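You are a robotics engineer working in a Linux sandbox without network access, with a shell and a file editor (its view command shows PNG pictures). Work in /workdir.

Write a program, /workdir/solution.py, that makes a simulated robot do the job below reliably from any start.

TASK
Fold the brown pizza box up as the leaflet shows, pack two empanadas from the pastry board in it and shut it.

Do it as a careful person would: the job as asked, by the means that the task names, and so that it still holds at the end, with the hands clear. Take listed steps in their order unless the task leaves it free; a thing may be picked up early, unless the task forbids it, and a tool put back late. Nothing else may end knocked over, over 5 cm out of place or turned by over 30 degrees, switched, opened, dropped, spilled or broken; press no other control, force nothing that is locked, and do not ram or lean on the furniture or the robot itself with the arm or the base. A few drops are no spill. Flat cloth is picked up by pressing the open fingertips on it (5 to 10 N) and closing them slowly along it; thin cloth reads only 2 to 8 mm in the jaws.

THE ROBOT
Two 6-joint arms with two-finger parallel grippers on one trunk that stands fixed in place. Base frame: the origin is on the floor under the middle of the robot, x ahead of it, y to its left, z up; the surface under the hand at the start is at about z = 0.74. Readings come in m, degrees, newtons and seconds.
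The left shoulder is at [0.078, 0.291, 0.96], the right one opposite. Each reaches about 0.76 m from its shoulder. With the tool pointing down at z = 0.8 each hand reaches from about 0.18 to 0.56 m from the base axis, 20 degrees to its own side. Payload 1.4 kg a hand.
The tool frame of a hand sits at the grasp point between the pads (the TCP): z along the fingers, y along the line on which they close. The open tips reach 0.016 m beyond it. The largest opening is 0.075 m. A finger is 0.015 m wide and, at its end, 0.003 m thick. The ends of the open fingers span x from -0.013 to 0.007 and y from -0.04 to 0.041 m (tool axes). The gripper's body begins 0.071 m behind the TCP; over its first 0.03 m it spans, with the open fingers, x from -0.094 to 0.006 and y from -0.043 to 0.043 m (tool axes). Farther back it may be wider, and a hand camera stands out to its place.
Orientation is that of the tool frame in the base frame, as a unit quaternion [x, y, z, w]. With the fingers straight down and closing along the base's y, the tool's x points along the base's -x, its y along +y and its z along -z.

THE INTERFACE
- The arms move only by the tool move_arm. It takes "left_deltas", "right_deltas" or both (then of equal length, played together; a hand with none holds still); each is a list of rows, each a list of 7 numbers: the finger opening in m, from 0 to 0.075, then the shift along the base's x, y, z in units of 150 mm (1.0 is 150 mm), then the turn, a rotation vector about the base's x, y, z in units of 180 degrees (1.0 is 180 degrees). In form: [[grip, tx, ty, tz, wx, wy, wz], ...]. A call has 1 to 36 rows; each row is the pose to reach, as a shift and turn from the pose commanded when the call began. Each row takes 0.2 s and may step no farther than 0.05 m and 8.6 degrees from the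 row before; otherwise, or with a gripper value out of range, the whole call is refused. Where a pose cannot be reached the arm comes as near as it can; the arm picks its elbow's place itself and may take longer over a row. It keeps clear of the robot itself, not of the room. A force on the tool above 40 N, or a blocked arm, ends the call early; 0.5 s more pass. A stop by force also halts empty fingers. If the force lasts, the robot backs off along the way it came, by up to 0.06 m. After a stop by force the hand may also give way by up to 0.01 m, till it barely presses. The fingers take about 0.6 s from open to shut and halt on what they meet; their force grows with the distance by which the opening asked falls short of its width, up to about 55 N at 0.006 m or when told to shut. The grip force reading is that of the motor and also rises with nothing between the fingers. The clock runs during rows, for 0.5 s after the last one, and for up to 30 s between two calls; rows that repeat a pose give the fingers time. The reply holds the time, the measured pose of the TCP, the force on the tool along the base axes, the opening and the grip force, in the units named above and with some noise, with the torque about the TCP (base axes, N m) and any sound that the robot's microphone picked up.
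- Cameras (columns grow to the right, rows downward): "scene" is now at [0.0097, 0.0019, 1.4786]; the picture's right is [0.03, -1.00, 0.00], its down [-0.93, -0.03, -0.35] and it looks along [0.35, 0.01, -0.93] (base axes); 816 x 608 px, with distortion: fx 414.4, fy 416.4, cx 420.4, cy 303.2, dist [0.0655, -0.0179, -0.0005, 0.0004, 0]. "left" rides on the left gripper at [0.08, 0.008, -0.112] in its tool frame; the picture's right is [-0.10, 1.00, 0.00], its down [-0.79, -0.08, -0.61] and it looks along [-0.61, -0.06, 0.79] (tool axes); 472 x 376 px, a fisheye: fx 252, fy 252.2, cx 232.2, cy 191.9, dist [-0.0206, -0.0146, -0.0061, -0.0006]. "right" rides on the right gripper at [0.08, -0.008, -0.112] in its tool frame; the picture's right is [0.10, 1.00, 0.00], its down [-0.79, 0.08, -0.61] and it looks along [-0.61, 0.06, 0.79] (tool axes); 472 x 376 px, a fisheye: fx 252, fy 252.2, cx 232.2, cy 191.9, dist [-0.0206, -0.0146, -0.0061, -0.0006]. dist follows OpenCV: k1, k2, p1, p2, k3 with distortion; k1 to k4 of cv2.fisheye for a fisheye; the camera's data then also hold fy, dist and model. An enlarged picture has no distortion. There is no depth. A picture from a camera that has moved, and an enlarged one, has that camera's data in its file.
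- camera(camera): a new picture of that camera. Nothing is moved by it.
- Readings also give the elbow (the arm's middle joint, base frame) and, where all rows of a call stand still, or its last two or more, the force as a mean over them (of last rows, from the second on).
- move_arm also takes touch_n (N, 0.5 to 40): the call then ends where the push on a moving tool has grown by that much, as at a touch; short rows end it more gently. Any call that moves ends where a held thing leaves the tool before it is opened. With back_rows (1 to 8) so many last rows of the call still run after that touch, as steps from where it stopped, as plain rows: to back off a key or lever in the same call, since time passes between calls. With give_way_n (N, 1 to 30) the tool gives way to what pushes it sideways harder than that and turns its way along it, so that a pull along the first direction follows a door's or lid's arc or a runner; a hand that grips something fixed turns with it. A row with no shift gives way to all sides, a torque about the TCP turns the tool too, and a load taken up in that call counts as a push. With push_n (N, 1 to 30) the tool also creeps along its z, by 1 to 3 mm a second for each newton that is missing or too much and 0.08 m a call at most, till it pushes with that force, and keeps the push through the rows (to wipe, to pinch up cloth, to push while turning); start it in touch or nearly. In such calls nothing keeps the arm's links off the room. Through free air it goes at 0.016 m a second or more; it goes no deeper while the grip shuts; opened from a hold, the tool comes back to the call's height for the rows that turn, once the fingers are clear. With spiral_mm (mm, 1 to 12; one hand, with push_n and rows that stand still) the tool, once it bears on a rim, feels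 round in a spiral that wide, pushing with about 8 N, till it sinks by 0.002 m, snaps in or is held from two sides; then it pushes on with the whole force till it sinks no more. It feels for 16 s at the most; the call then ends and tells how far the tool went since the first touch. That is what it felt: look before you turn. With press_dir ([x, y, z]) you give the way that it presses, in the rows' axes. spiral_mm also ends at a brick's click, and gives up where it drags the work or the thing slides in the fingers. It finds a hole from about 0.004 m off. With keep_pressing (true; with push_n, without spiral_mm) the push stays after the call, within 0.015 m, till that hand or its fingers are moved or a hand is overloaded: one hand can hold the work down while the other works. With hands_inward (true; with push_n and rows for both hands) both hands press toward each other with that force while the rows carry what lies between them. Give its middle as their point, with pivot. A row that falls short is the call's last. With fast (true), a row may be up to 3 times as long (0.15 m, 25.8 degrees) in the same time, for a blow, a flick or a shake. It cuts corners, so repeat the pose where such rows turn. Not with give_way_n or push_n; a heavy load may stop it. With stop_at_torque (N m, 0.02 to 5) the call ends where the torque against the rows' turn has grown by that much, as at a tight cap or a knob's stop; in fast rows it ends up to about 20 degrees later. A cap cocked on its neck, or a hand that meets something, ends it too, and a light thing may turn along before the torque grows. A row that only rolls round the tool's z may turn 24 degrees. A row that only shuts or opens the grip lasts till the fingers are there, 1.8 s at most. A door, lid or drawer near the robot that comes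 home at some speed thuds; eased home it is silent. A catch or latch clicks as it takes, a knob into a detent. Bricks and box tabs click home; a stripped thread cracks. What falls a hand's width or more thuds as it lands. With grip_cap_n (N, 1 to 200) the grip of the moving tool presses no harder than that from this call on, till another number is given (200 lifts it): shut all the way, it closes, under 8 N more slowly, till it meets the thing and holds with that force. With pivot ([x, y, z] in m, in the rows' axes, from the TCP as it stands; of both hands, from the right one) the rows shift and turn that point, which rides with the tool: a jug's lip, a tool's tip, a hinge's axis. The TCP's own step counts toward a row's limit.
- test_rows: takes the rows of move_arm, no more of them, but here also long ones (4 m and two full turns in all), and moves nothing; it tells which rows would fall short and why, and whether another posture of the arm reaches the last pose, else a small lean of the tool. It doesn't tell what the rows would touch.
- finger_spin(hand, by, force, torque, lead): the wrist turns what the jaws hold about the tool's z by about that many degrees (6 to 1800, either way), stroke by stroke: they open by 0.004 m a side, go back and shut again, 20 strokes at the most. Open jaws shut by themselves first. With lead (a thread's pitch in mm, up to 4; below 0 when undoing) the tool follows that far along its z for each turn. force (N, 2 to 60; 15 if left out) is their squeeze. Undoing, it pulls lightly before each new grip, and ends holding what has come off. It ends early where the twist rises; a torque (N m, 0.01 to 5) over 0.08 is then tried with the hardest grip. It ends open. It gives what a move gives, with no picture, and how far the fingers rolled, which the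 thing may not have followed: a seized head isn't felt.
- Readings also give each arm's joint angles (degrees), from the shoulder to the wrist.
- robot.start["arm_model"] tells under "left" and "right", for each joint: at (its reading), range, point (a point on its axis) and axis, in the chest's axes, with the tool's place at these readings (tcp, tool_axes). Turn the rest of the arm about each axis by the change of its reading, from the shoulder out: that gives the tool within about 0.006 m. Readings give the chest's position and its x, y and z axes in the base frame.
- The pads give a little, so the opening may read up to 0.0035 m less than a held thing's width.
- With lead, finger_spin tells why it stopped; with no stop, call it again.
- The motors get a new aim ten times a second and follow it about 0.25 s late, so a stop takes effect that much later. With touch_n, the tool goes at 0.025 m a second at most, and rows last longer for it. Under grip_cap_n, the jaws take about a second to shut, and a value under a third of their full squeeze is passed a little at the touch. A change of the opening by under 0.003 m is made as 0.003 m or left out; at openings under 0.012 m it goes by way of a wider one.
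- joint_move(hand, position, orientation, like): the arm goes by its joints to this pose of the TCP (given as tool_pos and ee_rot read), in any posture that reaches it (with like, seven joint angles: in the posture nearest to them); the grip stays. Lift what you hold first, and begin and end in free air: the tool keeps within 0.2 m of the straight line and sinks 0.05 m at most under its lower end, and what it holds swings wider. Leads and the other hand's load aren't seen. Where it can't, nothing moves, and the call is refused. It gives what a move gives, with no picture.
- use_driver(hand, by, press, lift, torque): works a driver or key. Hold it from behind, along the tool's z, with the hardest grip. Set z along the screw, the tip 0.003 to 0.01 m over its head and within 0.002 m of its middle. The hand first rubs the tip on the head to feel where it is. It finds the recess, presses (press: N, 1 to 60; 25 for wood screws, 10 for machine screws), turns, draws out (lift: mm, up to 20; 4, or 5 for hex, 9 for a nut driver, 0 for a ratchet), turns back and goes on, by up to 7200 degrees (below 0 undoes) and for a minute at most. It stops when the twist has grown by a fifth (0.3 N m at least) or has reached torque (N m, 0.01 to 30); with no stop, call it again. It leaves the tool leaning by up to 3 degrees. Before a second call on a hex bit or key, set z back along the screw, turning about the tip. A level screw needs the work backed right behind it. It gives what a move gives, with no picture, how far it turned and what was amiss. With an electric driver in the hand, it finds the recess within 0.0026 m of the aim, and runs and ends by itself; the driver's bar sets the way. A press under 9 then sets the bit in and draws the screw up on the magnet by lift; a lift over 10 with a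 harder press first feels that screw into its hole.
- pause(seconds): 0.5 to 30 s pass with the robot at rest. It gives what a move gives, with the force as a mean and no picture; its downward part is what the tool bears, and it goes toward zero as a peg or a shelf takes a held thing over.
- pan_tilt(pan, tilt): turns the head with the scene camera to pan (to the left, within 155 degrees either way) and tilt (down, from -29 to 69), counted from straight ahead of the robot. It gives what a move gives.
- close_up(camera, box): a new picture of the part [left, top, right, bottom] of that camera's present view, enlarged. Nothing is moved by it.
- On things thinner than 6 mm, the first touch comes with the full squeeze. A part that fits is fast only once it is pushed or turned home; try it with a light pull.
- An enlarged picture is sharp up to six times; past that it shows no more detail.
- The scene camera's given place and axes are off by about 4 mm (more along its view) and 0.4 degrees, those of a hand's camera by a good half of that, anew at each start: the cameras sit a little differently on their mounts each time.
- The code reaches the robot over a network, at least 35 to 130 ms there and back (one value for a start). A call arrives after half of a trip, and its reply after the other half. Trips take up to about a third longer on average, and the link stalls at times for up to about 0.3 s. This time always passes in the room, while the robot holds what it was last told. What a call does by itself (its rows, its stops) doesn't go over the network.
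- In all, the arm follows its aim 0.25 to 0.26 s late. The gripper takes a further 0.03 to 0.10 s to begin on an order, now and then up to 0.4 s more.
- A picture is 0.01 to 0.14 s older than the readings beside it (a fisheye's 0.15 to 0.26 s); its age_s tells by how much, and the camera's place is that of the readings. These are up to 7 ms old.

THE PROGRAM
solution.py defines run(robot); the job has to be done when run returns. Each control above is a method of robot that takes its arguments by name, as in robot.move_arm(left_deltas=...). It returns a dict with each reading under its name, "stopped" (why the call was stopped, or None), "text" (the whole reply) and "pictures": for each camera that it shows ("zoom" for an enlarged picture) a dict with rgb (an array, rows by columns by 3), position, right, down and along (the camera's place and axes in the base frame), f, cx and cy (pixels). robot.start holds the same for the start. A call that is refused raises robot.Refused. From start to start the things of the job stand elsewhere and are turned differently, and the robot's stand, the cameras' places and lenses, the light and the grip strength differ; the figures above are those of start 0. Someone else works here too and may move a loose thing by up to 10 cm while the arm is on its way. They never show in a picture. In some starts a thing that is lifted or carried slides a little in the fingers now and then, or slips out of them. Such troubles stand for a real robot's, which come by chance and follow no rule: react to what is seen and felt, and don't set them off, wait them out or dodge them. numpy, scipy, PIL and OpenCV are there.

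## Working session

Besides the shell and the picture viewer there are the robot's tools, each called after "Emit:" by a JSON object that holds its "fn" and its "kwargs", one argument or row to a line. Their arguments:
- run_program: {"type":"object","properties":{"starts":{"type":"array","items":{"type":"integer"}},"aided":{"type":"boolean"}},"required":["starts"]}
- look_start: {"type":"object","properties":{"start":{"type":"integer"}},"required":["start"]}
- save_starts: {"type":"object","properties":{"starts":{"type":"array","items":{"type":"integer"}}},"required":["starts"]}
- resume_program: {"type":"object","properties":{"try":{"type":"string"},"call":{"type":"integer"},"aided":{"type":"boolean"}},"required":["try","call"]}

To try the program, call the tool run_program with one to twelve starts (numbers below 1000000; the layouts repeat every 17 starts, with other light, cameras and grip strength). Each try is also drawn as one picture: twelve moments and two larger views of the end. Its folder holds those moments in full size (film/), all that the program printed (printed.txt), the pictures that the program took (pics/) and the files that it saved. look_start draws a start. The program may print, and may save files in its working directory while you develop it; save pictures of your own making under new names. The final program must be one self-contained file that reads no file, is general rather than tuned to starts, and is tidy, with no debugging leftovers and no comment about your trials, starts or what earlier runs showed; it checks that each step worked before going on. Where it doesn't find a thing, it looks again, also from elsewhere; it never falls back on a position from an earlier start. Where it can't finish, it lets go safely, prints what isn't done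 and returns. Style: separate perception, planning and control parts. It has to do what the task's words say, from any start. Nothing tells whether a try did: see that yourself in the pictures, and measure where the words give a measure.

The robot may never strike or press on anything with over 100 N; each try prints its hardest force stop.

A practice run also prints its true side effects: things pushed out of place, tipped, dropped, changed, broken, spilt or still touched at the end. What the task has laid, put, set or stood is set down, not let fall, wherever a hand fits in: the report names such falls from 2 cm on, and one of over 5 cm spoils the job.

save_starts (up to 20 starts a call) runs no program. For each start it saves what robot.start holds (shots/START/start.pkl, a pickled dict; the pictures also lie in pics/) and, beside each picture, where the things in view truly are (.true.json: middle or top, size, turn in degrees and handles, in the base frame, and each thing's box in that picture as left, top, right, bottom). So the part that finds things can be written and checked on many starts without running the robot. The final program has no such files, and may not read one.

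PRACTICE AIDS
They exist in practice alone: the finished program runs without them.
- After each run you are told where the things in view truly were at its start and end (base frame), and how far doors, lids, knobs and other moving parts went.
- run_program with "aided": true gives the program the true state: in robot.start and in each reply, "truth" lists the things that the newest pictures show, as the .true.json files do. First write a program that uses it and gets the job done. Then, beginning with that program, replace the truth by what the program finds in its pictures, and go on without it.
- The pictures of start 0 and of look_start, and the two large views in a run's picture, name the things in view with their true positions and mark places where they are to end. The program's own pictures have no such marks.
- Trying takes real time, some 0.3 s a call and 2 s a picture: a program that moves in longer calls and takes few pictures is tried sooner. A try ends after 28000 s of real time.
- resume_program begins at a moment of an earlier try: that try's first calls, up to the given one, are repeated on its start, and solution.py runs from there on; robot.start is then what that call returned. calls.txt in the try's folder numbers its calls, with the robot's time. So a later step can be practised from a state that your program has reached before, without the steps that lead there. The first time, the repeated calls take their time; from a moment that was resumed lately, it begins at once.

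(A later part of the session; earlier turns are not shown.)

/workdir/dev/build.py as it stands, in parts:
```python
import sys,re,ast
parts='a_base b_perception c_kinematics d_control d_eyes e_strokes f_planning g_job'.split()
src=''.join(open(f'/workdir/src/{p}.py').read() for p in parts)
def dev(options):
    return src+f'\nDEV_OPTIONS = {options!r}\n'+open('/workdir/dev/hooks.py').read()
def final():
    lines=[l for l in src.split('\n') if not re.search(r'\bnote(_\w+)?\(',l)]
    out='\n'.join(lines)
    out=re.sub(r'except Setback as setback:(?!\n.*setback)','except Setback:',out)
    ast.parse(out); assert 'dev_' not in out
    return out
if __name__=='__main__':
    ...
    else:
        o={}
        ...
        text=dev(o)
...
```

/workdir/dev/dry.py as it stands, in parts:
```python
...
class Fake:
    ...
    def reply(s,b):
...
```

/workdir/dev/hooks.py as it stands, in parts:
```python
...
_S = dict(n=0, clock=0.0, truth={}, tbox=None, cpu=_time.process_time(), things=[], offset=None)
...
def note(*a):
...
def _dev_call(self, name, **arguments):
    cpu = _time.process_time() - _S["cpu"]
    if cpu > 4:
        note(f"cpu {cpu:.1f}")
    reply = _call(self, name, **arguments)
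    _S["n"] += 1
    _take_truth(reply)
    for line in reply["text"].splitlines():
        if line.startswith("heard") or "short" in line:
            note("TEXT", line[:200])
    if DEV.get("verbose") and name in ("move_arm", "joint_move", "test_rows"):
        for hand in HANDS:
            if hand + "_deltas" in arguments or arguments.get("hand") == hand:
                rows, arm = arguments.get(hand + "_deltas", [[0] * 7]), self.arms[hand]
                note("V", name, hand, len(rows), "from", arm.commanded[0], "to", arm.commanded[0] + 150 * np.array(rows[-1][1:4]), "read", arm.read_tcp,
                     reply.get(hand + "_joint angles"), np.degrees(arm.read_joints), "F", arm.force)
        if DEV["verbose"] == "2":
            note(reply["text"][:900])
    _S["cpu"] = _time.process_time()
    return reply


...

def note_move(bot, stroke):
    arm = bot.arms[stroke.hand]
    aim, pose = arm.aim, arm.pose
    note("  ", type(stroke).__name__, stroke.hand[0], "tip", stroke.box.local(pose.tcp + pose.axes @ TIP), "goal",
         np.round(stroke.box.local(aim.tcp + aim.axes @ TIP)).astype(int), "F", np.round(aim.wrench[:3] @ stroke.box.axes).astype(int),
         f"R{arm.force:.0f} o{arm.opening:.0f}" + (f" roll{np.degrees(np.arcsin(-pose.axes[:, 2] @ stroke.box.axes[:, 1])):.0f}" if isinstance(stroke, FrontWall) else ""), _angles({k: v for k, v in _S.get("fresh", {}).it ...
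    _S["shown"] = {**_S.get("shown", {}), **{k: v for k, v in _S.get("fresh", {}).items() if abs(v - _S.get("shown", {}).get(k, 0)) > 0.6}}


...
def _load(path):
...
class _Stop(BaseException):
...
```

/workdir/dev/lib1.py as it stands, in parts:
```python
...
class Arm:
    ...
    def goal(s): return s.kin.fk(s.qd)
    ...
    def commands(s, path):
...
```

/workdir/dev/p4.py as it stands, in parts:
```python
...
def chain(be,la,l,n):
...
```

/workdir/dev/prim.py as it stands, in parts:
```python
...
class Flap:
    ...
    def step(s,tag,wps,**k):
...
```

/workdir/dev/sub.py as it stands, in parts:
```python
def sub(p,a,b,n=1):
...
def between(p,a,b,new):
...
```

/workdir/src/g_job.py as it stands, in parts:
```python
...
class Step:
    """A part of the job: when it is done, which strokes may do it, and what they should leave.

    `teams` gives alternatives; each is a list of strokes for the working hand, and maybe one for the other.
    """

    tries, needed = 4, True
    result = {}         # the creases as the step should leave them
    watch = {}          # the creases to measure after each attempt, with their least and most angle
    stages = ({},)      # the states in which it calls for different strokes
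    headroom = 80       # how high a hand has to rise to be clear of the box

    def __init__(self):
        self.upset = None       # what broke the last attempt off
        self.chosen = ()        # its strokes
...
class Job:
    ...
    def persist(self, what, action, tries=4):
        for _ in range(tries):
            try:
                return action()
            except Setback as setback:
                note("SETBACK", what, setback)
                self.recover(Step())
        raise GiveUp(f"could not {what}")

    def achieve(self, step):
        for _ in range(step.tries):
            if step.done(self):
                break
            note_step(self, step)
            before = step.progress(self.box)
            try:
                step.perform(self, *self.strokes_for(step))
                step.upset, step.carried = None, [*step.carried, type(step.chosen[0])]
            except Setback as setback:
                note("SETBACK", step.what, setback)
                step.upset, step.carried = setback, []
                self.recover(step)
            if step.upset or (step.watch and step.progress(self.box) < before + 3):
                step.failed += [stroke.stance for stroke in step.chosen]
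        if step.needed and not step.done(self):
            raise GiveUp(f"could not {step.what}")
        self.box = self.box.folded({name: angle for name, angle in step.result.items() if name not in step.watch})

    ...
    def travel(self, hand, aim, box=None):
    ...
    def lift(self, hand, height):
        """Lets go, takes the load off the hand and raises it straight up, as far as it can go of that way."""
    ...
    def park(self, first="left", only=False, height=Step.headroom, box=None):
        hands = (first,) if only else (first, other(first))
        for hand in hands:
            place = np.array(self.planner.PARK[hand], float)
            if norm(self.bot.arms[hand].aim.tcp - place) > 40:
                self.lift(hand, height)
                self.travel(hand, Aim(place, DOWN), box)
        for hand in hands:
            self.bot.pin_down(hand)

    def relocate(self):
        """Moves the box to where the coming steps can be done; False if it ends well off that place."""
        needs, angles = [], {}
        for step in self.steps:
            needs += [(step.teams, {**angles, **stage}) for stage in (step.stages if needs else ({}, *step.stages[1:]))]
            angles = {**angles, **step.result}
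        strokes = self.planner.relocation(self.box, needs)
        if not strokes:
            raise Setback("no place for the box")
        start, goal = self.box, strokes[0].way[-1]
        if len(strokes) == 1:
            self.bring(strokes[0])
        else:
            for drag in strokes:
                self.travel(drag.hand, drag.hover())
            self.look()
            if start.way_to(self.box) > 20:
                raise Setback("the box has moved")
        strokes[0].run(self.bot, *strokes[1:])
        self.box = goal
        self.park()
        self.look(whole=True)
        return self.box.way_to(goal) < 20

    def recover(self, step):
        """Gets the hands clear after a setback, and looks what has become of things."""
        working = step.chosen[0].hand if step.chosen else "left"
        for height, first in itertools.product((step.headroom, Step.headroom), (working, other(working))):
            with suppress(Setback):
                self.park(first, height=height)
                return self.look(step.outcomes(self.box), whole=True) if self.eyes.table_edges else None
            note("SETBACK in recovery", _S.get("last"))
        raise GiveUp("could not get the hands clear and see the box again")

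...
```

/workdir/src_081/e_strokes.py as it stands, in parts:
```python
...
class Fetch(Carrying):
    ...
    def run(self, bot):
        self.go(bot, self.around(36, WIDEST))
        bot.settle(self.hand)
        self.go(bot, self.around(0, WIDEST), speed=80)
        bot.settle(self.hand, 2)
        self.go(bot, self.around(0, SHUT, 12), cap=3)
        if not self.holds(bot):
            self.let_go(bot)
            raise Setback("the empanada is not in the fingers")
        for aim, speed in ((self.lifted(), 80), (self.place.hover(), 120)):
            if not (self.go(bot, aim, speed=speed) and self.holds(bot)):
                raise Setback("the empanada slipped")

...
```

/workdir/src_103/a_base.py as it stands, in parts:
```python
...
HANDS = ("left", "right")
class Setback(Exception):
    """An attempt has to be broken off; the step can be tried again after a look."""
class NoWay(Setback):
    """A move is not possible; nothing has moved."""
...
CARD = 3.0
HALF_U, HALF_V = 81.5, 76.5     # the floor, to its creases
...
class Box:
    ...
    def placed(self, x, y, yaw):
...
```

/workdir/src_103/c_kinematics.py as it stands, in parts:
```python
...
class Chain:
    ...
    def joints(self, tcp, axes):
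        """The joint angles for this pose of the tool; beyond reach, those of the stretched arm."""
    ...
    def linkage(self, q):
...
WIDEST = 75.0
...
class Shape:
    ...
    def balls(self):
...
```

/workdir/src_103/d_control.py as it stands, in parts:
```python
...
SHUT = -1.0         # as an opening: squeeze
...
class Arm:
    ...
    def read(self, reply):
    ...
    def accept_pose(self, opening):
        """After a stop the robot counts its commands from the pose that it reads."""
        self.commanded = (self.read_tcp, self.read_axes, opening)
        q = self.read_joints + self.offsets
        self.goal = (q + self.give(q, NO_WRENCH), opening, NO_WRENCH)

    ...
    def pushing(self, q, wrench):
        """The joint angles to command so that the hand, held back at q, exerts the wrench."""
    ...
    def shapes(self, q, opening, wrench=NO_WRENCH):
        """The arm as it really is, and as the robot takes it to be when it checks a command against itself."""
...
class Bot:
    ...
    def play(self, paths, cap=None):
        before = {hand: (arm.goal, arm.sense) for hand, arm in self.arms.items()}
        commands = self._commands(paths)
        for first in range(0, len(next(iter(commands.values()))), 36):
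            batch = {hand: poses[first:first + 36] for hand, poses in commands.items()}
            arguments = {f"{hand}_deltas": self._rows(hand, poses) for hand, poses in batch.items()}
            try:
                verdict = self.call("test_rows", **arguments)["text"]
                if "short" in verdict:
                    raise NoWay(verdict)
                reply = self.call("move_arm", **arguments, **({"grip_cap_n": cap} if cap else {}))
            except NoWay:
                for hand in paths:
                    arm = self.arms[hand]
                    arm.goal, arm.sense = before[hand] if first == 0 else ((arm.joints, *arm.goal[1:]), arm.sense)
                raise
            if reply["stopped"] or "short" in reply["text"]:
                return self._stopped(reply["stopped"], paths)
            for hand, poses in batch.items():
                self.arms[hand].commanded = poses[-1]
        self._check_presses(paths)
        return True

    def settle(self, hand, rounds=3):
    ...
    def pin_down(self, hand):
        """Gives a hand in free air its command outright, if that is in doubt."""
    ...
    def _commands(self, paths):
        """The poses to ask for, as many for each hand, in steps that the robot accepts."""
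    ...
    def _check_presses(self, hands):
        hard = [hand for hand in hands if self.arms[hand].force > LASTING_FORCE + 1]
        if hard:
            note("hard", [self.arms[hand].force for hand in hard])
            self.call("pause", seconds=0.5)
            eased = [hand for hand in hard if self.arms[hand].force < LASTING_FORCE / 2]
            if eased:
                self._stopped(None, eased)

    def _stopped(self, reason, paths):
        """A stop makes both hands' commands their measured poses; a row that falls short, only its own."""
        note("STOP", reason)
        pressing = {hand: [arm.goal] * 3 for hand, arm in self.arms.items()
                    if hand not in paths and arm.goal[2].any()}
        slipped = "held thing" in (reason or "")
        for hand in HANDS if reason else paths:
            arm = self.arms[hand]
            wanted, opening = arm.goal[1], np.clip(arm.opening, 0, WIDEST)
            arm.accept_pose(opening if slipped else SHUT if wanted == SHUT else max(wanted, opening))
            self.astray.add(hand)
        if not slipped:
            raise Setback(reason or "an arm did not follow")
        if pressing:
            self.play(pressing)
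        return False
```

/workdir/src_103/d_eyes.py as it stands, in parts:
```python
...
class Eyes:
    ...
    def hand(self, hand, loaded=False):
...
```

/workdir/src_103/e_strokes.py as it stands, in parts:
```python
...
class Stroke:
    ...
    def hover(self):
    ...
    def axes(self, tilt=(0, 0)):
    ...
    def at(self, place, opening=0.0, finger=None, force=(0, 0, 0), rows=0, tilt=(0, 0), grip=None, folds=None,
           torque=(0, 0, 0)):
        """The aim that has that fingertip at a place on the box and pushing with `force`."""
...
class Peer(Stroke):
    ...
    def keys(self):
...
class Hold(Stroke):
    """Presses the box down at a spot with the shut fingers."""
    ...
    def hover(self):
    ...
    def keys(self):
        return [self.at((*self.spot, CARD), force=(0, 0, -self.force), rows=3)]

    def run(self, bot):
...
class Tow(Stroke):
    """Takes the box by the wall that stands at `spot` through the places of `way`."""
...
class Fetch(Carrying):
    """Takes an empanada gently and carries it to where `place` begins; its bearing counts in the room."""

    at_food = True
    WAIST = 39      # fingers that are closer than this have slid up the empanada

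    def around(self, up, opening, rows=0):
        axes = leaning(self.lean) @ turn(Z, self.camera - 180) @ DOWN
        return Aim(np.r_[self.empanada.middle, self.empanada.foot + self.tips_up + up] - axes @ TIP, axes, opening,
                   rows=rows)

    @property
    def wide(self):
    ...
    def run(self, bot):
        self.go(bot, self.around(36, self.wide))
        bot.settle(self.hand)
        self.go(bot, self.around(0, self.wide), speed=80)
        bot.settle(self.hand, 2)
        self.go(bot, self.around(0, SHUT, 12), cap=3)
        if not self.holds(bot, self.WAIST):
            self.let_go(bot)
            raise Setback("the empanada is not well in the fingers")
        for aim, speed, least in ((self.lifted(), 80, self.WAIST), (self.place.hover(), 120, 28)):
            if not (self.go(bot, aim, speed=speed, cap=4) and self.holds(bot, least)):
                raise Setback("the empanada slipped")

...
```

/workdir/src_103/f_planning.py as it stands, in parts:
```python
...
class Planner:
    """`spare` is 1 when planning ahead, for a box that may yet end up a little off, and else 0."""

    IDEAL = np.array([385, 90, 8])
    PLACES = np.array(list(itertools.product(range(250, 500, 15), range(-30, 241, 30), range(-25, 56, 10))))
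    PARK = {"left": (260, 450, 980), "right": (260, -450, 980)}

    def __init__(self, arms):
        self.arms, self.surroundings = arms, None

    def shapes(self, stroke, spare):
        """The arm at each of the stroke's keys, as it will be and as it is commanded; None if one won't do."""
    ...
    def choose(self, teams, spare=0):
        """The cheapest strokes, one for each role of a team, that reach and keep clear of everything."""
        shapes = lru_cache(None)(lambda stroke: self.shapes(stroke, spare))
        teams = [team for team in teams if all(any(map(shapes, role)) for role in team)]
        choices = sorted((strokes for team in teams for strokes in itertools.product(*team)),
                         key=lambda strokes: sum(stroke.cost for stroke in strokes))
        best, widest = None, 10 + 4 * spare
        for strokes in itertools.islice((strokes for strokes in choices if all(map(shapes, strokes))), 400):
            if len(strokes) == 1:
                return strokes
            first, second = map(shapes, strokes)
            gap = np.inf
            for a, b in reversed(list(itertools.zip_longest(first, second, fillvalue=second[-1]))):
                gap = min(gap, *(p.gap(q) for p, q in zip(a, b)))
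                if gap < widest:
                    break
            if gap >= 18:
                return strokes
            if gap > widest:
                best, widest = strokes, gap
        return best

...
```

```bash
cd /workdir; sed -n '60,101p' src/c_kinematics.py; cat > /tmp/t3.py <<'EOF'
exec(open('/workdir/dev/env.py').read())
np.set_printoptions(precision=0,suppress=True,linewidth=150)
def show(job,s,extra=()):
    arm=job.bot.arms[s.hand]
    for aim in [s.hover(),*s.keys(),*extra][:4]:
        q=arm.chain.joints(aim.tcp,aim.axes); sh,a=arm.shapes(q,aim.opening,aim.wrench)
        print(s,'gap',round(sh.trunk_gap),round(a.trunk_gap),'q',np.degrees(arm.pushing(q,aim.wrench)-arm.offsets),'tcp',a.linkage.tcp,'x',a.linkage.axes[:,0]*100,'z',a.linkage.axes[:,2]*100,'minx hand',a.hand[a.hand[:,0].argmin()])
        print('      balls',*a.balls[-8:])
job,S=_load('/workdir/runs/105_start119/ck_442.pkl')
b=job.box.placed(313.5,212,26)
for lean in((-20,-10),(-20,-25)):
  for spot in ((0,95),(-45,-100),(-62,-100)):
    s=Hold('right',b,320,lean,0,spot=spot,force=20)
    if spot[1]<0: show(job,s)
job,S=_load('/workdir/runs/105_start128/ck_634.pkl')
b=job.box.placed(327.3,87,-15)
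s=Tow('left',b,90,(-0.5,0),0,way=[b.placed(415,150,-5)],spot=(-HALF_U,0),touches=()); show(job,s)
EOF
python3 /tmp/t3.py
```

```text
    def torques(self, wrench):
        """At the joints, for a force and a torque that the tool exerts at its TCP."""
        return (self.joint_axes * (np.cross(self.tcp - self.joint_points, wrench[:3]) + wrench[3:])).sum(1)

    def loads(self):
        """About what the arm's own weight puts on each joint, in N m."""
        _, shoulder, elbow, pitch, wrist, _ = self.joint_points
        places = np.array([(shoulder + elbow) / 2, elbow, (elbow + pitch) / 2, pitch,
                           wrist + 39.5 * self.joint_axes[4], self.tcp + self.axes @ (-40, 0, -110)])
        masses, last_joint = np.array([1.0, 0.5, 0.6, 0.4, 0.4, 0.9]), np.array([1, 1, 2, 2, 3, 5])
        levers = (np.cross(places[None] - self.joint_points[:, None], -Z) * self.joint_axes[:, None]).sum(2)
        return 0.0098 * (levers * masses * (last_joint >= np.arange(6)[:, None])).sum(1)


def _shell(*spans):
    grid = np.stack(np.meshgrid(*(np.linspace(a, b, int(np.ceil((b - a) / 12)) + 1) for a, b in spans)), -1)
    outer = np.ones(grid.shape[:3], bool)
    outer[1:-1, 1:-1, 1:-1] = False
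    return grid[outer]


def _finger():
    depths, backs, thicknesses = np.array([(0, 1, 2), (12, -7, 3.5), (24, -18, 5), (36, -33, 8),
                                           (48, -52, 13), (60, -74, 18), (72, -94, 22), (84, -94, 22)]).T
    points = []
    for depth in (*range(0, 44, 4), *range(44, 73, 2), 84):
        back, thickness = np.interp(depth, depths, backs), np.interp(depth, depths, thicknesses)
        across = 2 + int((6 - back) / (5 if depth < 44 else 12))
        for x in np.linspace(back, 6, 1 if depth >= 44 and depth % 12 else across):
            points += [(x, 0, TIP[2] - depth), (x, thickness, TIP[2] - depth)]
    return np.array(points)


# In the tool's axes: the end of the shut fingers, one finger, and the rest of the hand.
TIP = np.array([3.5, 0, 16.0])
FINGER = _finger()
PALM = _shell((-92, 4), (-43, 43), (-97, -66))
CAMERA = np.vstack([_shell((66, 102), (-20, 20), (-142, -106)), _shell((-10, 66), (-10, 10), (-146, -126))])
WIDEST = 75.0
TRUNK = ((165, 790, 860), (115, 0, 955), (70, 0, 1500))     # its shelf, chest and mast: front, bottom and top


Hold(right, 320, [-20. -10.]) gap 34 41 q [ 61.  34.  89.  43.  -1. 102.] tcp [314.  72. 814.] x [ 95. -29.   7.] z [ 13.  22. -97.] minx hand [202.  38. 891.]
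      balls [ 231.   14. 1077.] [ 241.   32. 1043.] [ 246.   41. 1008.] [250.  49. 972.] [266.  79. 981.] [280. 103. 988.] [254.  55. 943.] [257.  61. 919.]
Hold(right, 320, [-20. -10.]) gap 26 5 q [ 61.  51.  96.  41.   5. 100.] tcp [244. -20. 673.] x [ 94. -32. -12.] z [-15.  -8. -98.] minx hand [154. -25. 754.]
      balls [230.  13. 954.] [233.  17. 915.] [230.  13. 879.] [228.   8. 842.] [244.  38. 837.] [258.  63. 833.] [223.   5. 812.] [220.   3. 788.]
Hold(right, 320, [-20. -10.]) gap 19 26 q [ 63.  31.  93.  41.  -1. 101.] tcp [299.  64. 814.] x [ 95. -29.   7.] z [ 13.  21. -97.] minx hand [187.  30. 891.]
      balls [ 217.    6. 1078.] [ 227.   25. 1044.] [ 231.   33. 1008.] [235.  41. 972.] [251.  71. 981.] [263.  96. 988.] [239.  47. 943.] [243.  53. 919.]
Hold(right, 320, [-20. -10.]) gap 11 2 q [ 63.  49. 100.  39.   5.  99.] tcp [232. -28. 677.] x [ 94. -32. -11.] z [-14.  -8. -99.] minx hand [142. -33. 757.]
      balls [217.   6. 958.] [219.  10. 919.] [217.   5. 882.] [214.   1. 846.] [230.  31. 841.] [243.  57. 837.] [210.  -2. 816.] [207.  -4. 791.]
Hold(right, 320, [-20. -25.]) gap 41 47 q [ 56.  29. 100.  29.  14. 104.] tcp [313.  71. 810.] x [ 96. -27. -12.] z [  1.  44. -90.] minx hand [212.  16. 890.]
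      balls [ 243.  -29. 1068.] [ 253.  -15. 1033.] [261.  -3. 999.] [269.   9. 965.] [287.  36. 978.] [302.  58. 989.] [270.  22. 938.] [270.  33. 915.]
Hold(right, 320, [-20. -25.]) gap 37 6 q [ 56.  48. 107.  30.  15. 101.] tcp [235. -41. 664.] x [ 88. -39. -26.] z [-26.   8. -96.] minx hand [154. -50. 754.]
      balls [242. -32. 950.] [242. -31. 910.] [240. -34. 873.] [239. -36. 836.] [258.  -7. 833.] [274.  16. 831.] [231. -34. 807.] [224. -32. 783.]
Hold(right, 320, [-20. -25.]) gap 27 32 q [ 57.  26. 104.  27.  13. 103.] tcp [299.  63. 810.] x [ 96. -27. -12.] z [  1.  44. -90.] minx hand [197.   8. 890.]
      balls [ 230.  -37. 1069.] [ 239.  -23. 1033.] [246. -11. 999.] [254.   1. 965.] [272.  28. 978.] [286.  51. 989.] [255.  15. 938.] [255.  26. 915.]
Hold(right, 320, [-20. -25.]) gap 22 3 q [ 57.  46. 111.  28.  14. 100.] tcp [223. -49. 668.] x [ 89. -39. -26.] z [-25.   7. -97.] minx hand [141. -58. 757.]
      balls [228. -39. 953.] [228. -39. 914.] [226. -42. 877.] [225. -44. 840.] [244. -15. 837.] [260.  10. 835.] [218. -42. 811.] [211. -40. 787.]
Tow(left, 90, [-0.  0.]) gap 40 26 q [-56.  13. 111.  56.  -0. -49.] tcp [232.  99. 837.] x [27. 96. -2.] z [   0.   -2. -100.] minx hand [166.  23. 935.]
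      balls [ 208.   77. 1112.] [ 220.   60. 1078.] [ 220.   59. 1041.] [ 220.   59. 1004.] [ 240.   30. 1004.] [ 256.    6. 1005.] [220.  59. 974.] [220.  58. 949.]
Tow(left, 90, [-0.  0.]) gap 40 26 q [-56.  13. 111.  56.  -0. -49.] tcp [232.  99. 837.] x [27. 96. -2.] z [   0.   -2. -100.] minx hand [166.  23. 935.]
      balls [ 208.   77. 1112.] [ 220.   60. 1078.] [ 220.   59. 1041.] [ 220.   59. 1004.] [ 240.   30. 1004.] [ 256.    6. 1005.] [220.  59. 974.] [220.  58. 949.]
Tow(left, 90, [-0.  0.]) gap 17 0 q [-56.  22. 116.  41.  -0. -49.] tcp [231. 100. 776.] x [27. 96. -2.] z [   0.   -2. -100.] minx hand [165.  25. 874.]
      balls [ 212.   71. 1055.] [ 219.   61. 1017.] [219.  61. 980.] [219.  60. 943.] [239.  31. 944.] [255.   7. 944.] [219.  60. 913.] [219.  59. 888.]
Tow(left, 90, [-0.  0.]) gap 117 100 q [-37.  27. 109.  44.  -1. -59.] tcp [318. 149. 775.] x [10. 99. -2.] z [   1.   -2. -100.] minx hand [265.  64. 874.]
      balls [ 301.  117. 1054.] [ 312.  109. 1016.] [312. 109. 979.] [312. 108. 942.] [340.  87. 943.] [363.  70. 943.] [313. 108. 912.] [313. 107. 887.]
```

```bash
cd /workdir; cat > /tmp/e2.py <<'EOF'
exec(open('/workdir/dev/sub.py').read())
sub('C','''        commands = self._commands(paths)
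        for first''','''        commands, short = self._commands(paths), False
        for first''')
sub('C','''            if reply["stopped"] or "short" in reply["text"]:
                return self._stopped(reply["stopped"], paths)
            for hand, poses in batch.items():
                self.arms[hand].commanded = poses[-1]
        self._check_presses(paths)
''','''            if reply["stopped"]:
                return self._stopped(reply["stopped"], paths)
            short |= "short" in reply["text"]
            for hand, poses in batch.items():
                self.arms[hand].commanded = poses[-1]
        self._check_presses(paths)
        if short:
            self.astray.update(paths)
            raise NoWay("a hand fell short")
''')
between('C','            if eased:\n','','''            if eased:
                self._restart(eased)
                raise Setback("the robot eased a press off")

    def _stopped(self, reason, paths):
        note("STOP", reason)
        pressing = {hand: [arm.goal] * 3 for hand, arm in self.arms.items() if hand not in paths and arm.goal[2].any()}
        slipped = "held thing" in reason
        self._restart(HANDS, slipped)
        if not slipped:
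            raise Setback(reason)
        if pressing:
            self.play(pressing)
        return False

    def _restart(self, hands, slipped=False):
        """The robot has made these hands' measured poses their commands."""
        for hand in hands:
            arm = self.arms[hand]
            wanted, opening = arm.goal[1], np.clip(arm.opening, 0, WIDEST)
            arm.accept_pose(opening if slipped else SHUT if wanted == SHUT else max(wanted, opening))
            self.astray.add(hand)
''')
sub('C','''        """After a stop the robot counts its commands from the pose that it reads."""
''','')
sub('S','''        return [self.at((*self.spot, CARD), force=(0, 0, -self.force), rows=3)]
''','''        return [self.at((*self.spot, CARD), force=(0, 0, -share * self.force), rows=rows)
                for share, rows in ((2 / 3, 2), (1, 1))]
''')
sub('P','''    """`spare` is 1 when planning ahead, for a box that may yet end up a little off, and else 0."""''',
'''    """`spare` is 1 for wider margins: when planning ahead, for a box that may end up a little off, or when wary."""''')
sub('P','''        self.arms, self.surroundings = arms, None
''','''        self.arms, self.surroundings = arms, None
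        self.wary = False       # whether the last plan turned out to be too tight
''')
sub('P','''        shapes = lru_cache(None)''','''        spare = max(spare, self.wary)
        shapes = lru_cache(None)''')
sub('G','''    tries, needed = 4, True''','''    tries, needed = 6, True''')
sub('G','''                note("SETBACK", what, setback)
                self.recover(Step())''','''                note("SETBACK", what, setback)
                self.recover(Step(), setback)''')
sub('G','''                self.recover(step)''','''                self.recover(step, setback)''')
sub('G','''                step.upset, step.carried = None, [*step.carried, type(step.chosen[0])]
''','''                step.upset, step.carried = None, [*step.carried, type(step.chosen[0])]
                self.planner.wary = False
''')
sub('G','''        self.box = goal
''','''        self.box, self.planner.wary = goal, False
''')
sub('G','''    def recover(self, step):
        """Gets the hands clear after a setback, and looks what has become of things."""
''','''    def recover(self, step, setback):
        """Gets the hands clear, and looks what has become of things."""
        self.planner.wary = isinstance(setback, NoWay)
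''')
sub('G','''                self.lift(hand, height)
                self.travel(''','''                self.lift(hand, height)
                self.bot.pin_down(hand)
                self.travel(''')
EOF
python3 /tmp/e2.py; grep -n "Hold\b" src/*.py | head; sed -n '/^class Drag/,/^class FlapStroke/p' src/e_strokes.py
cat > /tmp/do2.py <<'EOF'
def _run(self, bot):
    arm=bot.arms['right']
    def go(tag,*a,**k):
        r=self.go(bot,*a,**k); note(tag,'opening',round(arm.opening,1),'grip',_S['grip'],r)
    self.go(bot, self.around(36, self.wide)); bot.settle(self.hand)
    self.go(bot, self.around(0, self.wide), speed=80); bot.settle(self.hand, 2)
    go('close3', self.around(0, SHUT, 12), cap=3)
    go('wait', self.around(0, SHUT, 6))
    go('lift', self.around(12, SHUT), speed=80)
    go('down', self.around(0, SHUT), speed=80)
    go('cap3', self.around(0, SHUT, 6), cap=3)
    go('cap4', self.around(0, SHUT, 6), cap=4)
    go('wait', self.around(0, SHUT, 6))
    go('lift', self.around(12, SHUT), speed=80)
    go('down', self.around(0, SHUT), speed=80)
    for cap in (2,3,4,5,6):
        go('open', self.around(0, 75, 5))
        go(f'close{cap}', self.around(0, SHUT, 12), cap=cap)
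    raise _Stop()
Fetch.run=_run
EOF
python3 - <<'EOF'
exec(open('/workdir/dev/sub.py').read())
sub('/workdir/dev/hooks.py','''    _S["n"] += 1
''','''    _S["n"] += 1
    _S["grip"] = reply.get("right_grip_force", _S.get("grip"))
''')
EOF
python3 dev/build.py truth=0 resume=/workdir/runs/105_start132/ck_867.pkl "do=job.planner.wary=False
$(cat /tmp/do2.py)"
```

```text
src/e_strokes.py:76:class Hold(Stroke):
src/f_planning.py:22:    return [Hold(hand, box, camera, lean, cost + 0.3 * i, spot=spot, force=force) for i, spot in enumerate(spots)
src/g_job.py:200:        holds = [Hold("right", box, *stance, spot=spot, force=15) for spot in ((0, -18), (18, -15))
class Drag(Stroke):
    """One of the two hands that slide the box through the places of `way` under their shut fingers."""

    SLIDING = 0.45      # the card's friction on the table
    level = CARD        # the card's height as this hand feels it

    def on(self, box, up=0, force=(0, 0, 0), rows=0):
        """The hand leans toward its shoulder as far as it must to reach."""
        reach = box.local(self.shoulder)[:2] - self.spot
        toward = reach / norm(reach)
        lean = self.lean + toward * max(0, (norm(reach) - 470) / 4.3 - self.lean @ toward)
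        aim = Stroke(self.hand, box, self.camera, lean, 0).at((*self.spot, self.level + up), force=force @ box.axes, rows=rows)
        return replace(aim, box=box)

    def force(self, box, goal):
        """This hand's press, harder if it has the longer way, and its share of the friction under the two panels."""
        spots = np.array([(*self.spot, 0), (*self.partner, 0)])
        feet = np.vstack([spots + 85 * X, spots - 85 * X])
        ways = goal.point(feet) - box.point(feet)
        lengths = np.linalg.norm(ways[:2] + ways[2:], axis=1) + 0.1
        presses = 6 + 8 * lengths / lengths.max()
        frictions = self.SLIDING / 2 * ways * (np.tile(presses, 2) / np.maximum(np.linalg.norm(ways, axis=1), 1))[:, None]
        torque = np.cross(box.point(feet) - box.point(spots.mean(0)), frictions).sum(0)
        apart = box.axes @ (spots[0] - spots[1])
        return frictions.sum(0) / 2 + cross(torque, apart) / norm(apart) ** 2 - presses[0] * Z

    def keys(self):
        way = [self.box, *self.way]
        return [self.on(self.box, 72), *(self.on(box, force=self.force(*leg)) for leg in zip(way, way[1:]) for box in leg),
                self.on(way[-1], 72)]

    def toward(self, box, goal):
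        steps = [box.placed(*place) for place in np.linspace(box.place, goal.place, 2 + int(box.way_to(goal) / 14))]
        aims = [self.on(b, force=self.force(a, b), rows=1) for a, b in zip(steps, steps[1:])]
        return [self.on(box, force=self.force(*steps[:2]), rows=2), *aims]

    def felt_box(self, bot, partner):
        (a, b), (felt_a, felt_b) = (self.spot, partner.spot), (self.where(bot)[:2], partner.where(bot)[:2])
        turned = np.angle(complex(*(felt_a - felt_b)) / complex(*(a - b)), deg=True)
        origin = (felt_a + felt_b) / 2 - turn(Z, turned)[:2, :2] @ (a + b) / 2
        return self.box.placed(*self.box.point((*origin, 0))[:2], self.box.yaw + turned)

    def run(self, bot, partner):
        both, box = (self, partner), self.box
        bot.move({drag.hand: [drag.on(box, 20), drag.on(box, rows=3), drag.on(box, force=-13 * Z, rows=3)] for drag in both})
        for drag in both:
            drag.spot, drag.level = drag.where(bot)[:2], drag.where(bot)[2]
        for goal in self.way:
            bot.move({drag.hand: drag.toward(box, goal) for drag in both})
            box, self.level, partner.level = self.felt_box(bot, partner), self.where(bot)[2], partner.where(bot)[2]
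            note("   drag", goal.place, box.place, round(self.level), round(partner.level), _place(), self.spot, partner.spot)
        bot.move({drag.hand: [drag.on(box, force=-6 * Z, rows=3), drag.on(box, 1, rows=2), drag.on(box, 72)] for drag in both})


class Tow(Stroke):
    """Takes the box by the wall that stands at `spot` through the places of `way`."""

    def on_wall(self, box, z, opening, rows=0):
        aim = Stroke(self.hand, box, self.camera, self.lean, 0).at((*self.spot, z), opening, rows=rows)
        return replace(aim, box=box)

    def keys(self):
        return [self.on_wall(self.box, 85, 30), *(self.on_wall(box, 24, 30) for box in (self.box, *self.way)),
                self.on_wall(self.way[-1], 85, 30)]

    def run(self, bot):
        self.go(bot, self.on_wall(self.box, 24, 30))
        self.go(bot, self.on_wall(self.box, 24, SHUT, 8), cap=12)
        self.go(bot, *(self.on_wall(box, 24, SHUT) for box in self.way), speed=80, spin=15)
        self.go(bot, self.on_wall(self.way[-1], 24, 30, 4), self.on_wall(self.way[-1], 85, 30), cap=NO_CAP)


class FlapStroke(Stroke):
built 3036 lines
```

Emit:
{"fn": "resume_program", "kwargs": {
  "try": "105_start132",
  "call": 867,
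  "aided": true
}}

```text
start 132: the program ran to its end; ended at 1145 s after 53 calls; force stops 0; side effects: empanada is still touched; picture: runs/108_start132/film.png
truly, at the start (base frame, m): brown pizza box middle [0.474, 0.149, 0.741], turned 20.0 degrees; empanada middle [0.456, -0.146, 0.769], turned -73.0 degrees; brown pizza box inside top [0.473, 0.15, 0.743], turned 20.0 degrees; empanada middle [0.372, -0.183, 0.769], turned -61.0 degrees; brown pizza box lid flap middle [0.38, 0.412, 0.741], turned to 0.0 degrees (shut 90.0, open 0.0); ring nut middle [0.36, -0.44, 0.75], turned 180.0 degrees; new sieve middle [0.46, -0.41, 0.786], turned -90.0 degrees; brown pizza box lid middle [0.41, 0.329, 0.741], turned to 0.0 degrees (shut 90.0, open 0.0); brown pizza box left lid wing middle [0.321, 0.3, 0.741], turned to 0.0 degrees (shut 90.0, open 0.0); brown pizza box right lid wing middle [0.497, 0.363, 0.741], turned to 0.0 degrees (shut 90.0, open 0.0); brown pizza box back wall middle [0.441, 0.241, 0.741], turned to -0.0 degrees (shut 90.0, open 0.0); brown pizza box left back ear middle [0.344, 0.206, 0.741], turned to 0.0 degrees (shut 90.0, open 0.0); rusty sieve middle [0.57, -0.33, 0.786], turned -90.0 degrees; brown pizza box right back ear middle [0.538, 0.275, 0.741], turned to 0.0 degrees (shut 90.0, open 0.0); pastry board middle [0.414, -0.164, 0.747], turned -66.0 degrees; scrap tray middle [0.46, -0.75, 0.755], turned -90.0 degrees
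truly, at the end (base frame, m): brown pizza box middle [0.4, 0.08, 0.741], turned -8.0 degrees; empanada middle [0.43, 0.077, 0.758], turned -97.0 degrees; brown pizza box inside top [0.401, 0.082, 0.743], turned -8.0 degrees; empanada middle [0.455, -0.145, 0.769], turned -73.0 degrees; pastry board middle [0.414, -0.164, 0.747], turned -66.0 degrees; brown pizza box right front ear middle [0.445, 0.0, 0.764], turned to 89.5 degrees (shut 90.0, open 0.0); brown pizza box front wall middle [0.39, 0.004, 0.763], turned to 89.3 degrees (shut 90.0, open 0.0); brown pizza box wall top middle [0.39, 0.007, 0.785], turned to 85.4 degrees (shut 90.0, open 0.0); brown pizza box inner wall middle [0.391, 0.011, 0.764], turned to 93.7 degrees (shut 90.0, open 0.0); brown pizza box left front ear middle [0.336, 0.015, 0.763], turned to 89.5 degrees (shut 90.0, open 0.0); brown pizza box right side middle [0.482, 0.069, 0.763], turned to 88.9 degrees (shut 90.0, open 0.0); rusty sieve middle [0.57, -0.33, 0.786], turned -90.0 degrees; brown pizza box lid flap middle [0.432, 0.313, 0.863], turned to 39.2 degrees (shut 90.0, open 0.0); new sieve middle [0.46, -0.41, 0.786], turned -90.0 degrees; brown pizza box left lid wing middle [0.347, 0.253, 0.821], turned to 90.6 degrees (shut 90.0, open 0.0); brown pizza box left side middle [0.319, 0.091, 0.763], turned to 88.9 degrees (shut 90.0, open 0.0)
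truly, parts that move: brown pizza box lid flap turns from 90 (shut) to 0 (open) degrees: 0 at the start, 0 to 103.8 on the way, 39.2 at the end; brown pizza box lid turns from 90 (shut) to 0 (open) degrees: 0 at the start, -1.2 to 5.3 on the way, -0 at the end; brown pizza box left lid wing turns from 90 (shut) to 0 (open) degrees: 0 at the start, 0 to 172 on the way, 90.6 at the end; brown pizza box right lid wing turns from 90 (shut) to 0 (open) degrees: 0 at the start, 0 to 172 on the way, 93.4 at the end; brown pizza box back wall turns from 90 (shut) to 0 (open) degrees: -0 at the start, -0.8 to 90.6 on the way, 34.4 at the end; brown pizza box left back ear turns from 90 (shut) to 0 (open) degrees: 0 at the start, -46 to 168 on the way, 85.7 at the end; brown pizza box right back ear turns from 90 (shut) to 0 (open) degrees: 0 at the start, -30.6 to 171 on the way, 87.5 at the end; brown pizza box left side turns from 90 (shut) to 0 (open) degrees: 0 at the start, 0 to 151.9 on the way, 88.9 at the end
```

```bash
cd /workdir; grep -E "opening|STOP|CRASH" runs/108_start132/log.txt | cut -c1-200
```

```text
884 1100s close3 opening 43.7 grip 3.0 True
886 1102s wait opening 43.7 grip 2.8 True
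888 1103s lift opening 43.7 grip 3.1 True
890 1104s down opening 43.7 grip 2.1 True
892 1106s cap3 opening 43.7 grip 2.9 True
894 1108s cap4 opening 43.7 grip 2.9 True
896 1110s wait opening 43.7 grip 3.1 True
898 1111s lift opening 43.7 grip 2.9 True
900 1112s down opening 43.7 grip 2.9 True
902 1114s open opening 74.5 grip 0.1 True
904 1119s close2 opening 44.5 grip 2.1 True
906 1121s open opening 75.0 grip 0.0 True
908 1126s close3 opening 44.8 grip 1.6 True
910 1127s open opening 74.8 grip 0.0 True
912 1132s close4 opening 43.7 grip 2.9 True
914 1134s open opening 74.8 grip 0.1 True
916 1139s close5 opening 41.7 grip 4.9 True
918 1141s open opening 74.5 grip 0.0 True
920 1145s close6 opening 40.3 grip 5.7 True
920 1145s STOPPED
```

```bash
cd /workdir; python3 - <<'EOF'
exec(open('/workdir/dev/sub.py').read())
sub('S','WAIST = 39 ','WAIST = 35 ')
sub('S','self.go(bot, aim, speed=speed, cap=4)','self.go(bot, aim, speed=speed)')
import re
s=open('/workdir/dev/hooks.py').read(); i=s.index('def note_move'); print(s[i:i+900])
EOF
python3 dev/build.py truth=0 resume=/workdir/runs/105_start132/ck_867.pkl "do=job.planner.wary=False" stop="shut"
```

```text
def note_move(bot, stroke):
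    arm = bot.arms[stroke.hand]
    aim, pose = arm.aim, arm.pose
    note("  ", type(stroke).__name__, stroke.hand[0], "tip", stroke.box.local(pose.tcp + pose.axes @ TIP), "goal",
         np.round(stroke.box.local(aim.tcp + aim.axes @ TIP)).astype(int), "F", np.round(aim.wrench[:3] @ stroke.box.axes).astype(int),
         f"R{arm.force:.0f} o{arm.opening:.0f}" + (f" roll{np.degrees(np.arcsin(-pose.axes[:, 2] @ stroke.box.axes[:, 1])):.0f}" if isinstance(stroke, FrontWall) else ""), _angles({k: v for k, v in _S.get("fresh", {}).items() if abs(v - _S.get("shown", {}).get(k, 0)) > 0.6}), _place())
    _S["shown"] = {**_S.get("shown", {}), **{k: v for k, v in _S.get("fresh", {}).items() if abs(v - _S.get("shown", {}).get(k, 0)) > 0.6}}


class _Pickler(_pickle.Pickler):
    def persistent_id(self, obj):
        if isinstance(obj, type) and globals().get(obj.__na
built 3036 lines
```

```bash
cd /workdir; python3 - <<'EOF'
exec(open('/workdir/dev/sub.py').read())
sub('/workdir/dev/hooks.py','''o{arm.opening:.0f}" + (''','''o{arm.opening:.0f}" + (f" g{_S['grip']}" if isinstance(stroke, Carrying) else "") + (''')
EOF
python3 dev/build.py truth=0 resume=/workdir/runs/105_start132/ck_867.pkl "do=job.planner.wary=False" stop="shut"
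```

```text
built 3036 lines
```

Emit:
{"fn": "resume_program", "kwargs": {
  "try": "105_start132",
  "call": 867
}}

```text
start 132: the program ran to its end; ended at 1117 s after 34 calls; force stops 0; side effects: none; picture: runs/109_start132/film.png
truly, at the start (base frame, m): brown pizza box middle [0.474, 0.149, 0.741], turned 20.0 degrees; empanada middle [0.456, -0.146, 0.769], turned -73.0 degrees; brown pizza box inside top [0.473, 0.15, 0.743], turned 20.0 degrees; empanada middle [0.372, -0.183, 0.769], turned -61.0 degrees; brown pizza box lid flap middle [0.38, 0.412, 0.741], turned to 0.0 degrees (shut 90.0, open 0.0); ring nut middle [0.36, -0.44, 0.75], turned 180.0 degrees; new sieve middle [0.46, -0.41, 0.786], turned -90.0 degrees; brown pizza box lid middle [0.41, 0.329, 0.741], turned to 0.0 degrees (shut 90.0, open 0.0); brown pizza box left lid wing middle [0.321, 0.3, 0.741], turned to 0.0 degrees (shut 90.0, open 0.0); brown pizza box right lid wing middle [0.497, 0.363, 0.741], turned to 0.0 degrees (shut 90.0, open 0.0); brown pizza box back wall middle [0.441, 0.241, 0.741], turned to -0.0 degrees (shut 90.0, open 0.0); brown pizza box left back ear middle [0.344, 0.206, 0.741], turned to 0.0 degrees (shut 90.0, open 0.0); rusty sieve middle [0.57, -0.33, 0.786], turned -90.0 degrees; brown pizza box right back ear middle [0.538, 0.275, 0.741], turned to 0.0 degrees (shut 90.0, open 0.0); pastry board middle [0.414, -0.164, 0.747], turned -66.0 degrees; scrap tray middle [0.46, -0.75, 0.755], turned -90.0 degrees
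truly, at the end (base frame, m): brown pizza box middle [0.4, 0.08, 0.741], turned -8.0 degrees; empanada middle [0.43, 0.077, 0.758], turned -97.0 degrees; brown pizza box inside top [0.401, 0.082, 0.743], turned -8.0 degrees; empanada middle [0.366, 0.089, 0.758], turned -96.0 degrees; brown pizza box lid flap middle [0.432, 0.313, 0.863], turned to 39.2 degrees (shut 90.0, open 0.0); ring nut middle [0.36, -0.44, 0.75], turned 180.0 degrees; brown pizza box left lid wing middle [0.347, 0.253, 0.821], turned to 90.6 degrees (shut 90.0, open 0.0); new sieve middle [0.46, -0.41, 0.786], turned -90.0 degrees; brown pizza box lid middle [0.424, 0.25, 0.806], turned to -0.0 degrees (shut 90.0, open 0.0); brown pizza box right lid wing middle [0.498, 0.232, 0.821], turned to 93.4 degrees (shut 90.0, open 0.0); brown pizza box left back ear middle [0.353, 0.162, 0.763], turned to 85.7 degrees (shut 90.0, open 0.0); brown pizza box back wall middle [0.413, 0.174, 0.754], turned to 34.4 degrees (shut 90.0, open 0.0); rusty sieve middle [0.57, -0.33, 0.786], turned -90.0 degrees; pastry board middle [0.414, -0.164, 0.747], turned -66.0 degrees; brown pizza box left side middle [0.319, 0.091, 0.763], turned to 88.9 degrees (shut 90.0, open 0.0); brown pizza box right back ear middle [0.467, 0.146, 0.763], turned to 87.5 degrees (shut 90.0, open 0.0)
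truly, parts that move: brown pizza box lid flap turns from 90 (shut) to 0 (open) degrees: 0 at the start, 0 to 39.2 on the way, 39.2 at the end; brown pizza box lid turns from 90 (shut) to 0 (open) degrees: 0 at the start, 0 to 0 on the way, -0 at the end; brown pizza box left lid wing turns from 90 (shut) to 0 (open) degrees: 0 at the start, 0 to 90.6 on the way, 90.6 at the end; brown pizza box right lid wing turns from 90 (shut) to 0 (open) degrees: 0 at the start, 0 to 93.4 on the way, 93.4 at the end; brown pizza box back wall turns from 90 (shut) to 0 (open) degrees: -0 at the start, -0 to 34.4 on the way, 34.4 at the end; brown pizza box left back ear turns from 90 (shut) to 0 (open) degrees: 0 at the start, 0 to 85.7 on the way, 85.7 at the end; brown pizza box right back ear turns from 90 (shut) to 0 (open) degrees: 0 at the start, 0 to 87.5 on the way, 87.5 at the end; brown pizza box left side turns from 90 (shut) to 0 (open) degrees: 88.9 at the start, 88.9 to 88.9 on the way, 88.9 at the end
```

```bash
cd /workdir; grep -E "Fetch|Place|STOP|CRASH|SETB" runs/109_start132/log.txt | cut -c1-130
```

```text
867 1083s strokes (Fetch(right, 280, [  4.2 -23.6]),)
870 1088s strokes (Fetch(right, 286, [  6.6 -23.1]),)
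872 1090s    Fetch r tip [  88.  -215.8   56. ] goal [  84 -217   53] F [0 0 0] R2 o75 g0.0  |400,80,-8
880 1094s    Fetch r tip [  85.2 -216.7   16.8] goal [  84 -217   17] F [0 0 0] R4 o75 g0.1  |400,80,-8
882 1099s    Fetch r tip [  84.  -216.9   14.4] goal [  84 -217   17] F [0 0 0] R3 o44 g2.6  |400,80,-8
884 1101s    Fetch r tip [  80.6 -218.4   63.3] goal [  84 -217   65] F [0 0 0] R5 o44 g2.9  |400,80,-8
886 1104s    Fetch r tip [-33.9  -1.7  56.8] goal [-32   5  65] F [0 0 0] R7 o44 g2.7  |400,80,-8
889 1106s    Place r tip [-32.1   1.7   7.9] goal [-32   5  11] F [0 0 0] R3 o44 g3.2  |400,80,-8
895 1110s    Place r tip [-33.9   2.5   3.7] goal [-32   5   6] F [0 0 0] R5 o56 g0.1  |400,80,-8
897 1112s    Place r tip [-32.6   3.1  71.2] goal [-32   5  68] F [0 0 0] R5 o56 g0.1  |400,80,-8
901 1117s STOPPED
```

```bash
cd /workdir; (python3 dev/dry2.py 0:1 0:2 4:2 6:2 > /tmp/d1.txt 2>&1 &); python3 dev/dry2.py 10:2 14:2 16:2 12:2 5:2 > /tmp/d2.txt 2>&1; sleep 20; cat /tmp/d1.txt /tmp/d2.txt; grep -B12 "cannot reach" runs/105_start1{28,33,34}/log.txt | grep -E "strokes|cannot|GLANCE|tip" | cut -c5-190
```

```text
start 0 1 moves 5 whole calls 703 pics 111 robot 924s cpu 141s
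start 0 2 moves 3 whole calls 675 pics 102 robot 899s cpu 123s
start 4 2 moves 2 whole calls 663 pics 97 robot 861s cpu 23s
start 6 2 moves 4 whole calls 687 pics 106 robot 910s cpu 47s
start 10 2 moves 6 whole calls 711 pics 117 robot 922s cpu 104s
start 14 2 moves 5 startpic calls 697 pics 111 robot 945s cpu 86s
start 16 2 moves 3 whole calls 675 pics 102 robot 902s cpu 64s
start 12 2 moves 3 startpic calls 675 pics 102 robot 872s cpu 55s
start 5 2 moves 5 whole calls 709 pics 115 robot 938s cpu 29s
/105_start128/log.txt-288 362s    EarFold l tip [-115.    91.8   12. ] goal [-114   91   11] F [0 0 0] R4 o0 NBE=-31 |424,215,6
/105_start128/log.txt-292 366s    EarFold l tip [-40.   77.3  10.9] goal [-45  78  11] F [ 0 -1  0] R6 o0 NBE=92 NS=88 |424,215,6
/105_start128/log.txt-294 368s    EarFold l tip [-72.3  36.6  11.6] goal [-70  38  11] F [-1  0  0] R5 o0 NBE=172 NS=82 |424,215,6
/105_start128/log.txt-296 371s    EarFold l tip [-44.   88.1  87.5] goal [-50  93  85] F [ 0 -1  0] R4 o0 NBE=89 |424,215,6
/105_start128/log.txt-305 385s strokes (EarFold(right, 125, [ -9. -12.]), Hold(left, 135, [ 0. 10.]))
/105_start128/log.txt-308 389s GLANCE LEFT [433.2 217.5   6.1]  err[9.2 2.5 0.1]
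/105_start128/log.txt-310 391s    Hold l tip [ 0.6 96.   2.7] goal [ 0 95  3] F [  0   0 -20] R26 o0  |424,215,6
/105_start128/log.txt-313 396s GLANCE RIGHT [437.2 222.5   5.8]  err[13.2  7.5 -0.2]
/105_start128/log.txt-315 398s    EarFold r tip [-123.3  -98.1    8.9] goal [-119  -95   11] F [0 0 0] R9 o0 NFE=-23 NS=80 |424,215,6
/105_start128/log.txt-319 402s    EarFold r tip [-35.4 -74.8  12.6] goal [-39 -77  11] F [0 1 0] R10 o0 NFE=100 |424,215,6
/105_start128/log.txt:319 402s SETBACK fold the near front ear in the right hand cannot reach
/105_start133/log.txt-509 695s GLANCE LEFT [407.7 212.8  -3.9]  err[-0.3 -9.2  1.1]
/105_start133/log.txt-511 697s    Tow l tip [-80.9  -1.1  27.5] goal [-84   0  24] F [0 0 0] R3 o30  |408,222,-5
/105_start133/log.txt-513 701s    Tow l tip [-81.4  -0.8  26.7] goal [-84   0  24] F [0 0 0] R4 o2  |412,223,-4
/105_start133/log.txt-515 703s    Tow l tip [-58.9 -54.7  27.2] goal [-57 -60  24] F [0 0 0] R8 o2 NS=84 |430,168,-4
/105_start133/log.txt-517 706s    Tow l tip [-60.6 -56.7  83. ] goal [-57 -60  85] F [0 0 0] R4 o30  |430,168,-4
/105_start133/log.txt-521 711s strokes (FirstLift(right, 180, [-27.   0.]),)
/105_start133/log.txt-524 716s GLANCE RIGHT [428.5 162.3  -3.6]  err[-1.5 -5.7  0.4]
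/105_start133/log.txt-526 718s    FirstLift r tip [   0.2 -133.9    4.2] goal [   0 -137    8] F [0 0 0] R4 o75  |430,168,-4
/105_start133/log.txt-532 722s    FirstLift r tip [   0.8 -137.8    4.9] goal [   0 -143    1] F [  0   0 -12] R12 o63  |429,165,-4
/105_start133/log.txt-534 730s    FirstLift r tip [  -0.1 -137.4    3.5] goal [   0 -138    2] F [  0   0 -27] R30 o62 IW=1 WT=1 |430,164,-4
/105_start133/log.txt:534 730s SETBACK fold the front wall over and click its tabs in the right hand cannot reach
/105_start134/log.txt-211 290s    Sweep r tip [-127.5  -12.3   -0.2] goal [-126  -10    0] F [6 0 0] R9 o0  |424,238,5
/105_start134/log.txt-213 292s    Sweep r tip [-122.3  -11.9   12.2] goal [-121  -10   14] F [ 7  0 -1] R9 o0 NS=30 |424,238,5
/105_start134/log.txt-215 293s    Sweep r tip [-120.7  -12.7   14.1] goal [-108  -10   26] F [ 4  0 -2] R17 o0 NS=35 |424,237,5
/105_start134/log.txt-217 294s    Sweep r tip [-119.   -13.1   16.5] goal [-100  -10   30] F [ 3  0 -1] R18 o0 NS=39 |424,237,5
/105_start134/log.txt-219 296s    Sweep r tip [-118.   -13.1   17.5] goal [-100  -10   30] F [ 5  0 -1] R19 o0 NS=41 |424,237,5
/105_start134/log.txt-221 297s    Sweep r tip [-115.1  -13.2   20.2] goal [-100  -10   30] F [ 6  0 -1] R15 o0 NS=46 |424,237,5
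/105_start134/log.txt-223 299s    Sweep r tip [-114.6  -12.8   20.2] goal [-100  -10   30] F [ 8  0 -1] R18 o0  |424,237,5
/105_start134/log.txt-225 300s    Sweep r tip [-98.7 -13.   30.5] goal [-93 -10  31] F [4 0 1] R16 o0 NS=73 |425,237,5
/105_start134/log.txt-227 302s    Sweep r tip [-81.6 -12.6  32.7] goal [-80 -10  33] F [4 0 0] R19 o0 NS=96 |425,237,5
/105_start134/log.txt-229 303s    Sweep r tip [-68.9 -12.5  29.5] goal [-68 -10  30] F [ 4  0 -2] R18 o0 NS=119 |425,237,5
/105_start134/log.txt-231 304s    Sweep r tip [-62.2 -12.2  24.9] goal [-62 -10  26] F [ 3  0 -2] R17 o0 NS=133 |425,237,5
/105_start134/log.txt-233 306s    Sweep r tip [-61.3 -12.3  24.4] goal [-59 -10  23] F [ 4  0 -4] R16 o0 NBE=-2 NFE=-2 NS=135 |425,237,5
/105_start134/log.txt:233 306s SETBACK raise the near side the right hand cannot reach
```

```bash
cd /workdir; python3 dev/build.py truth=0; cp -r src src_110
```

```text
built 3036 lines
```

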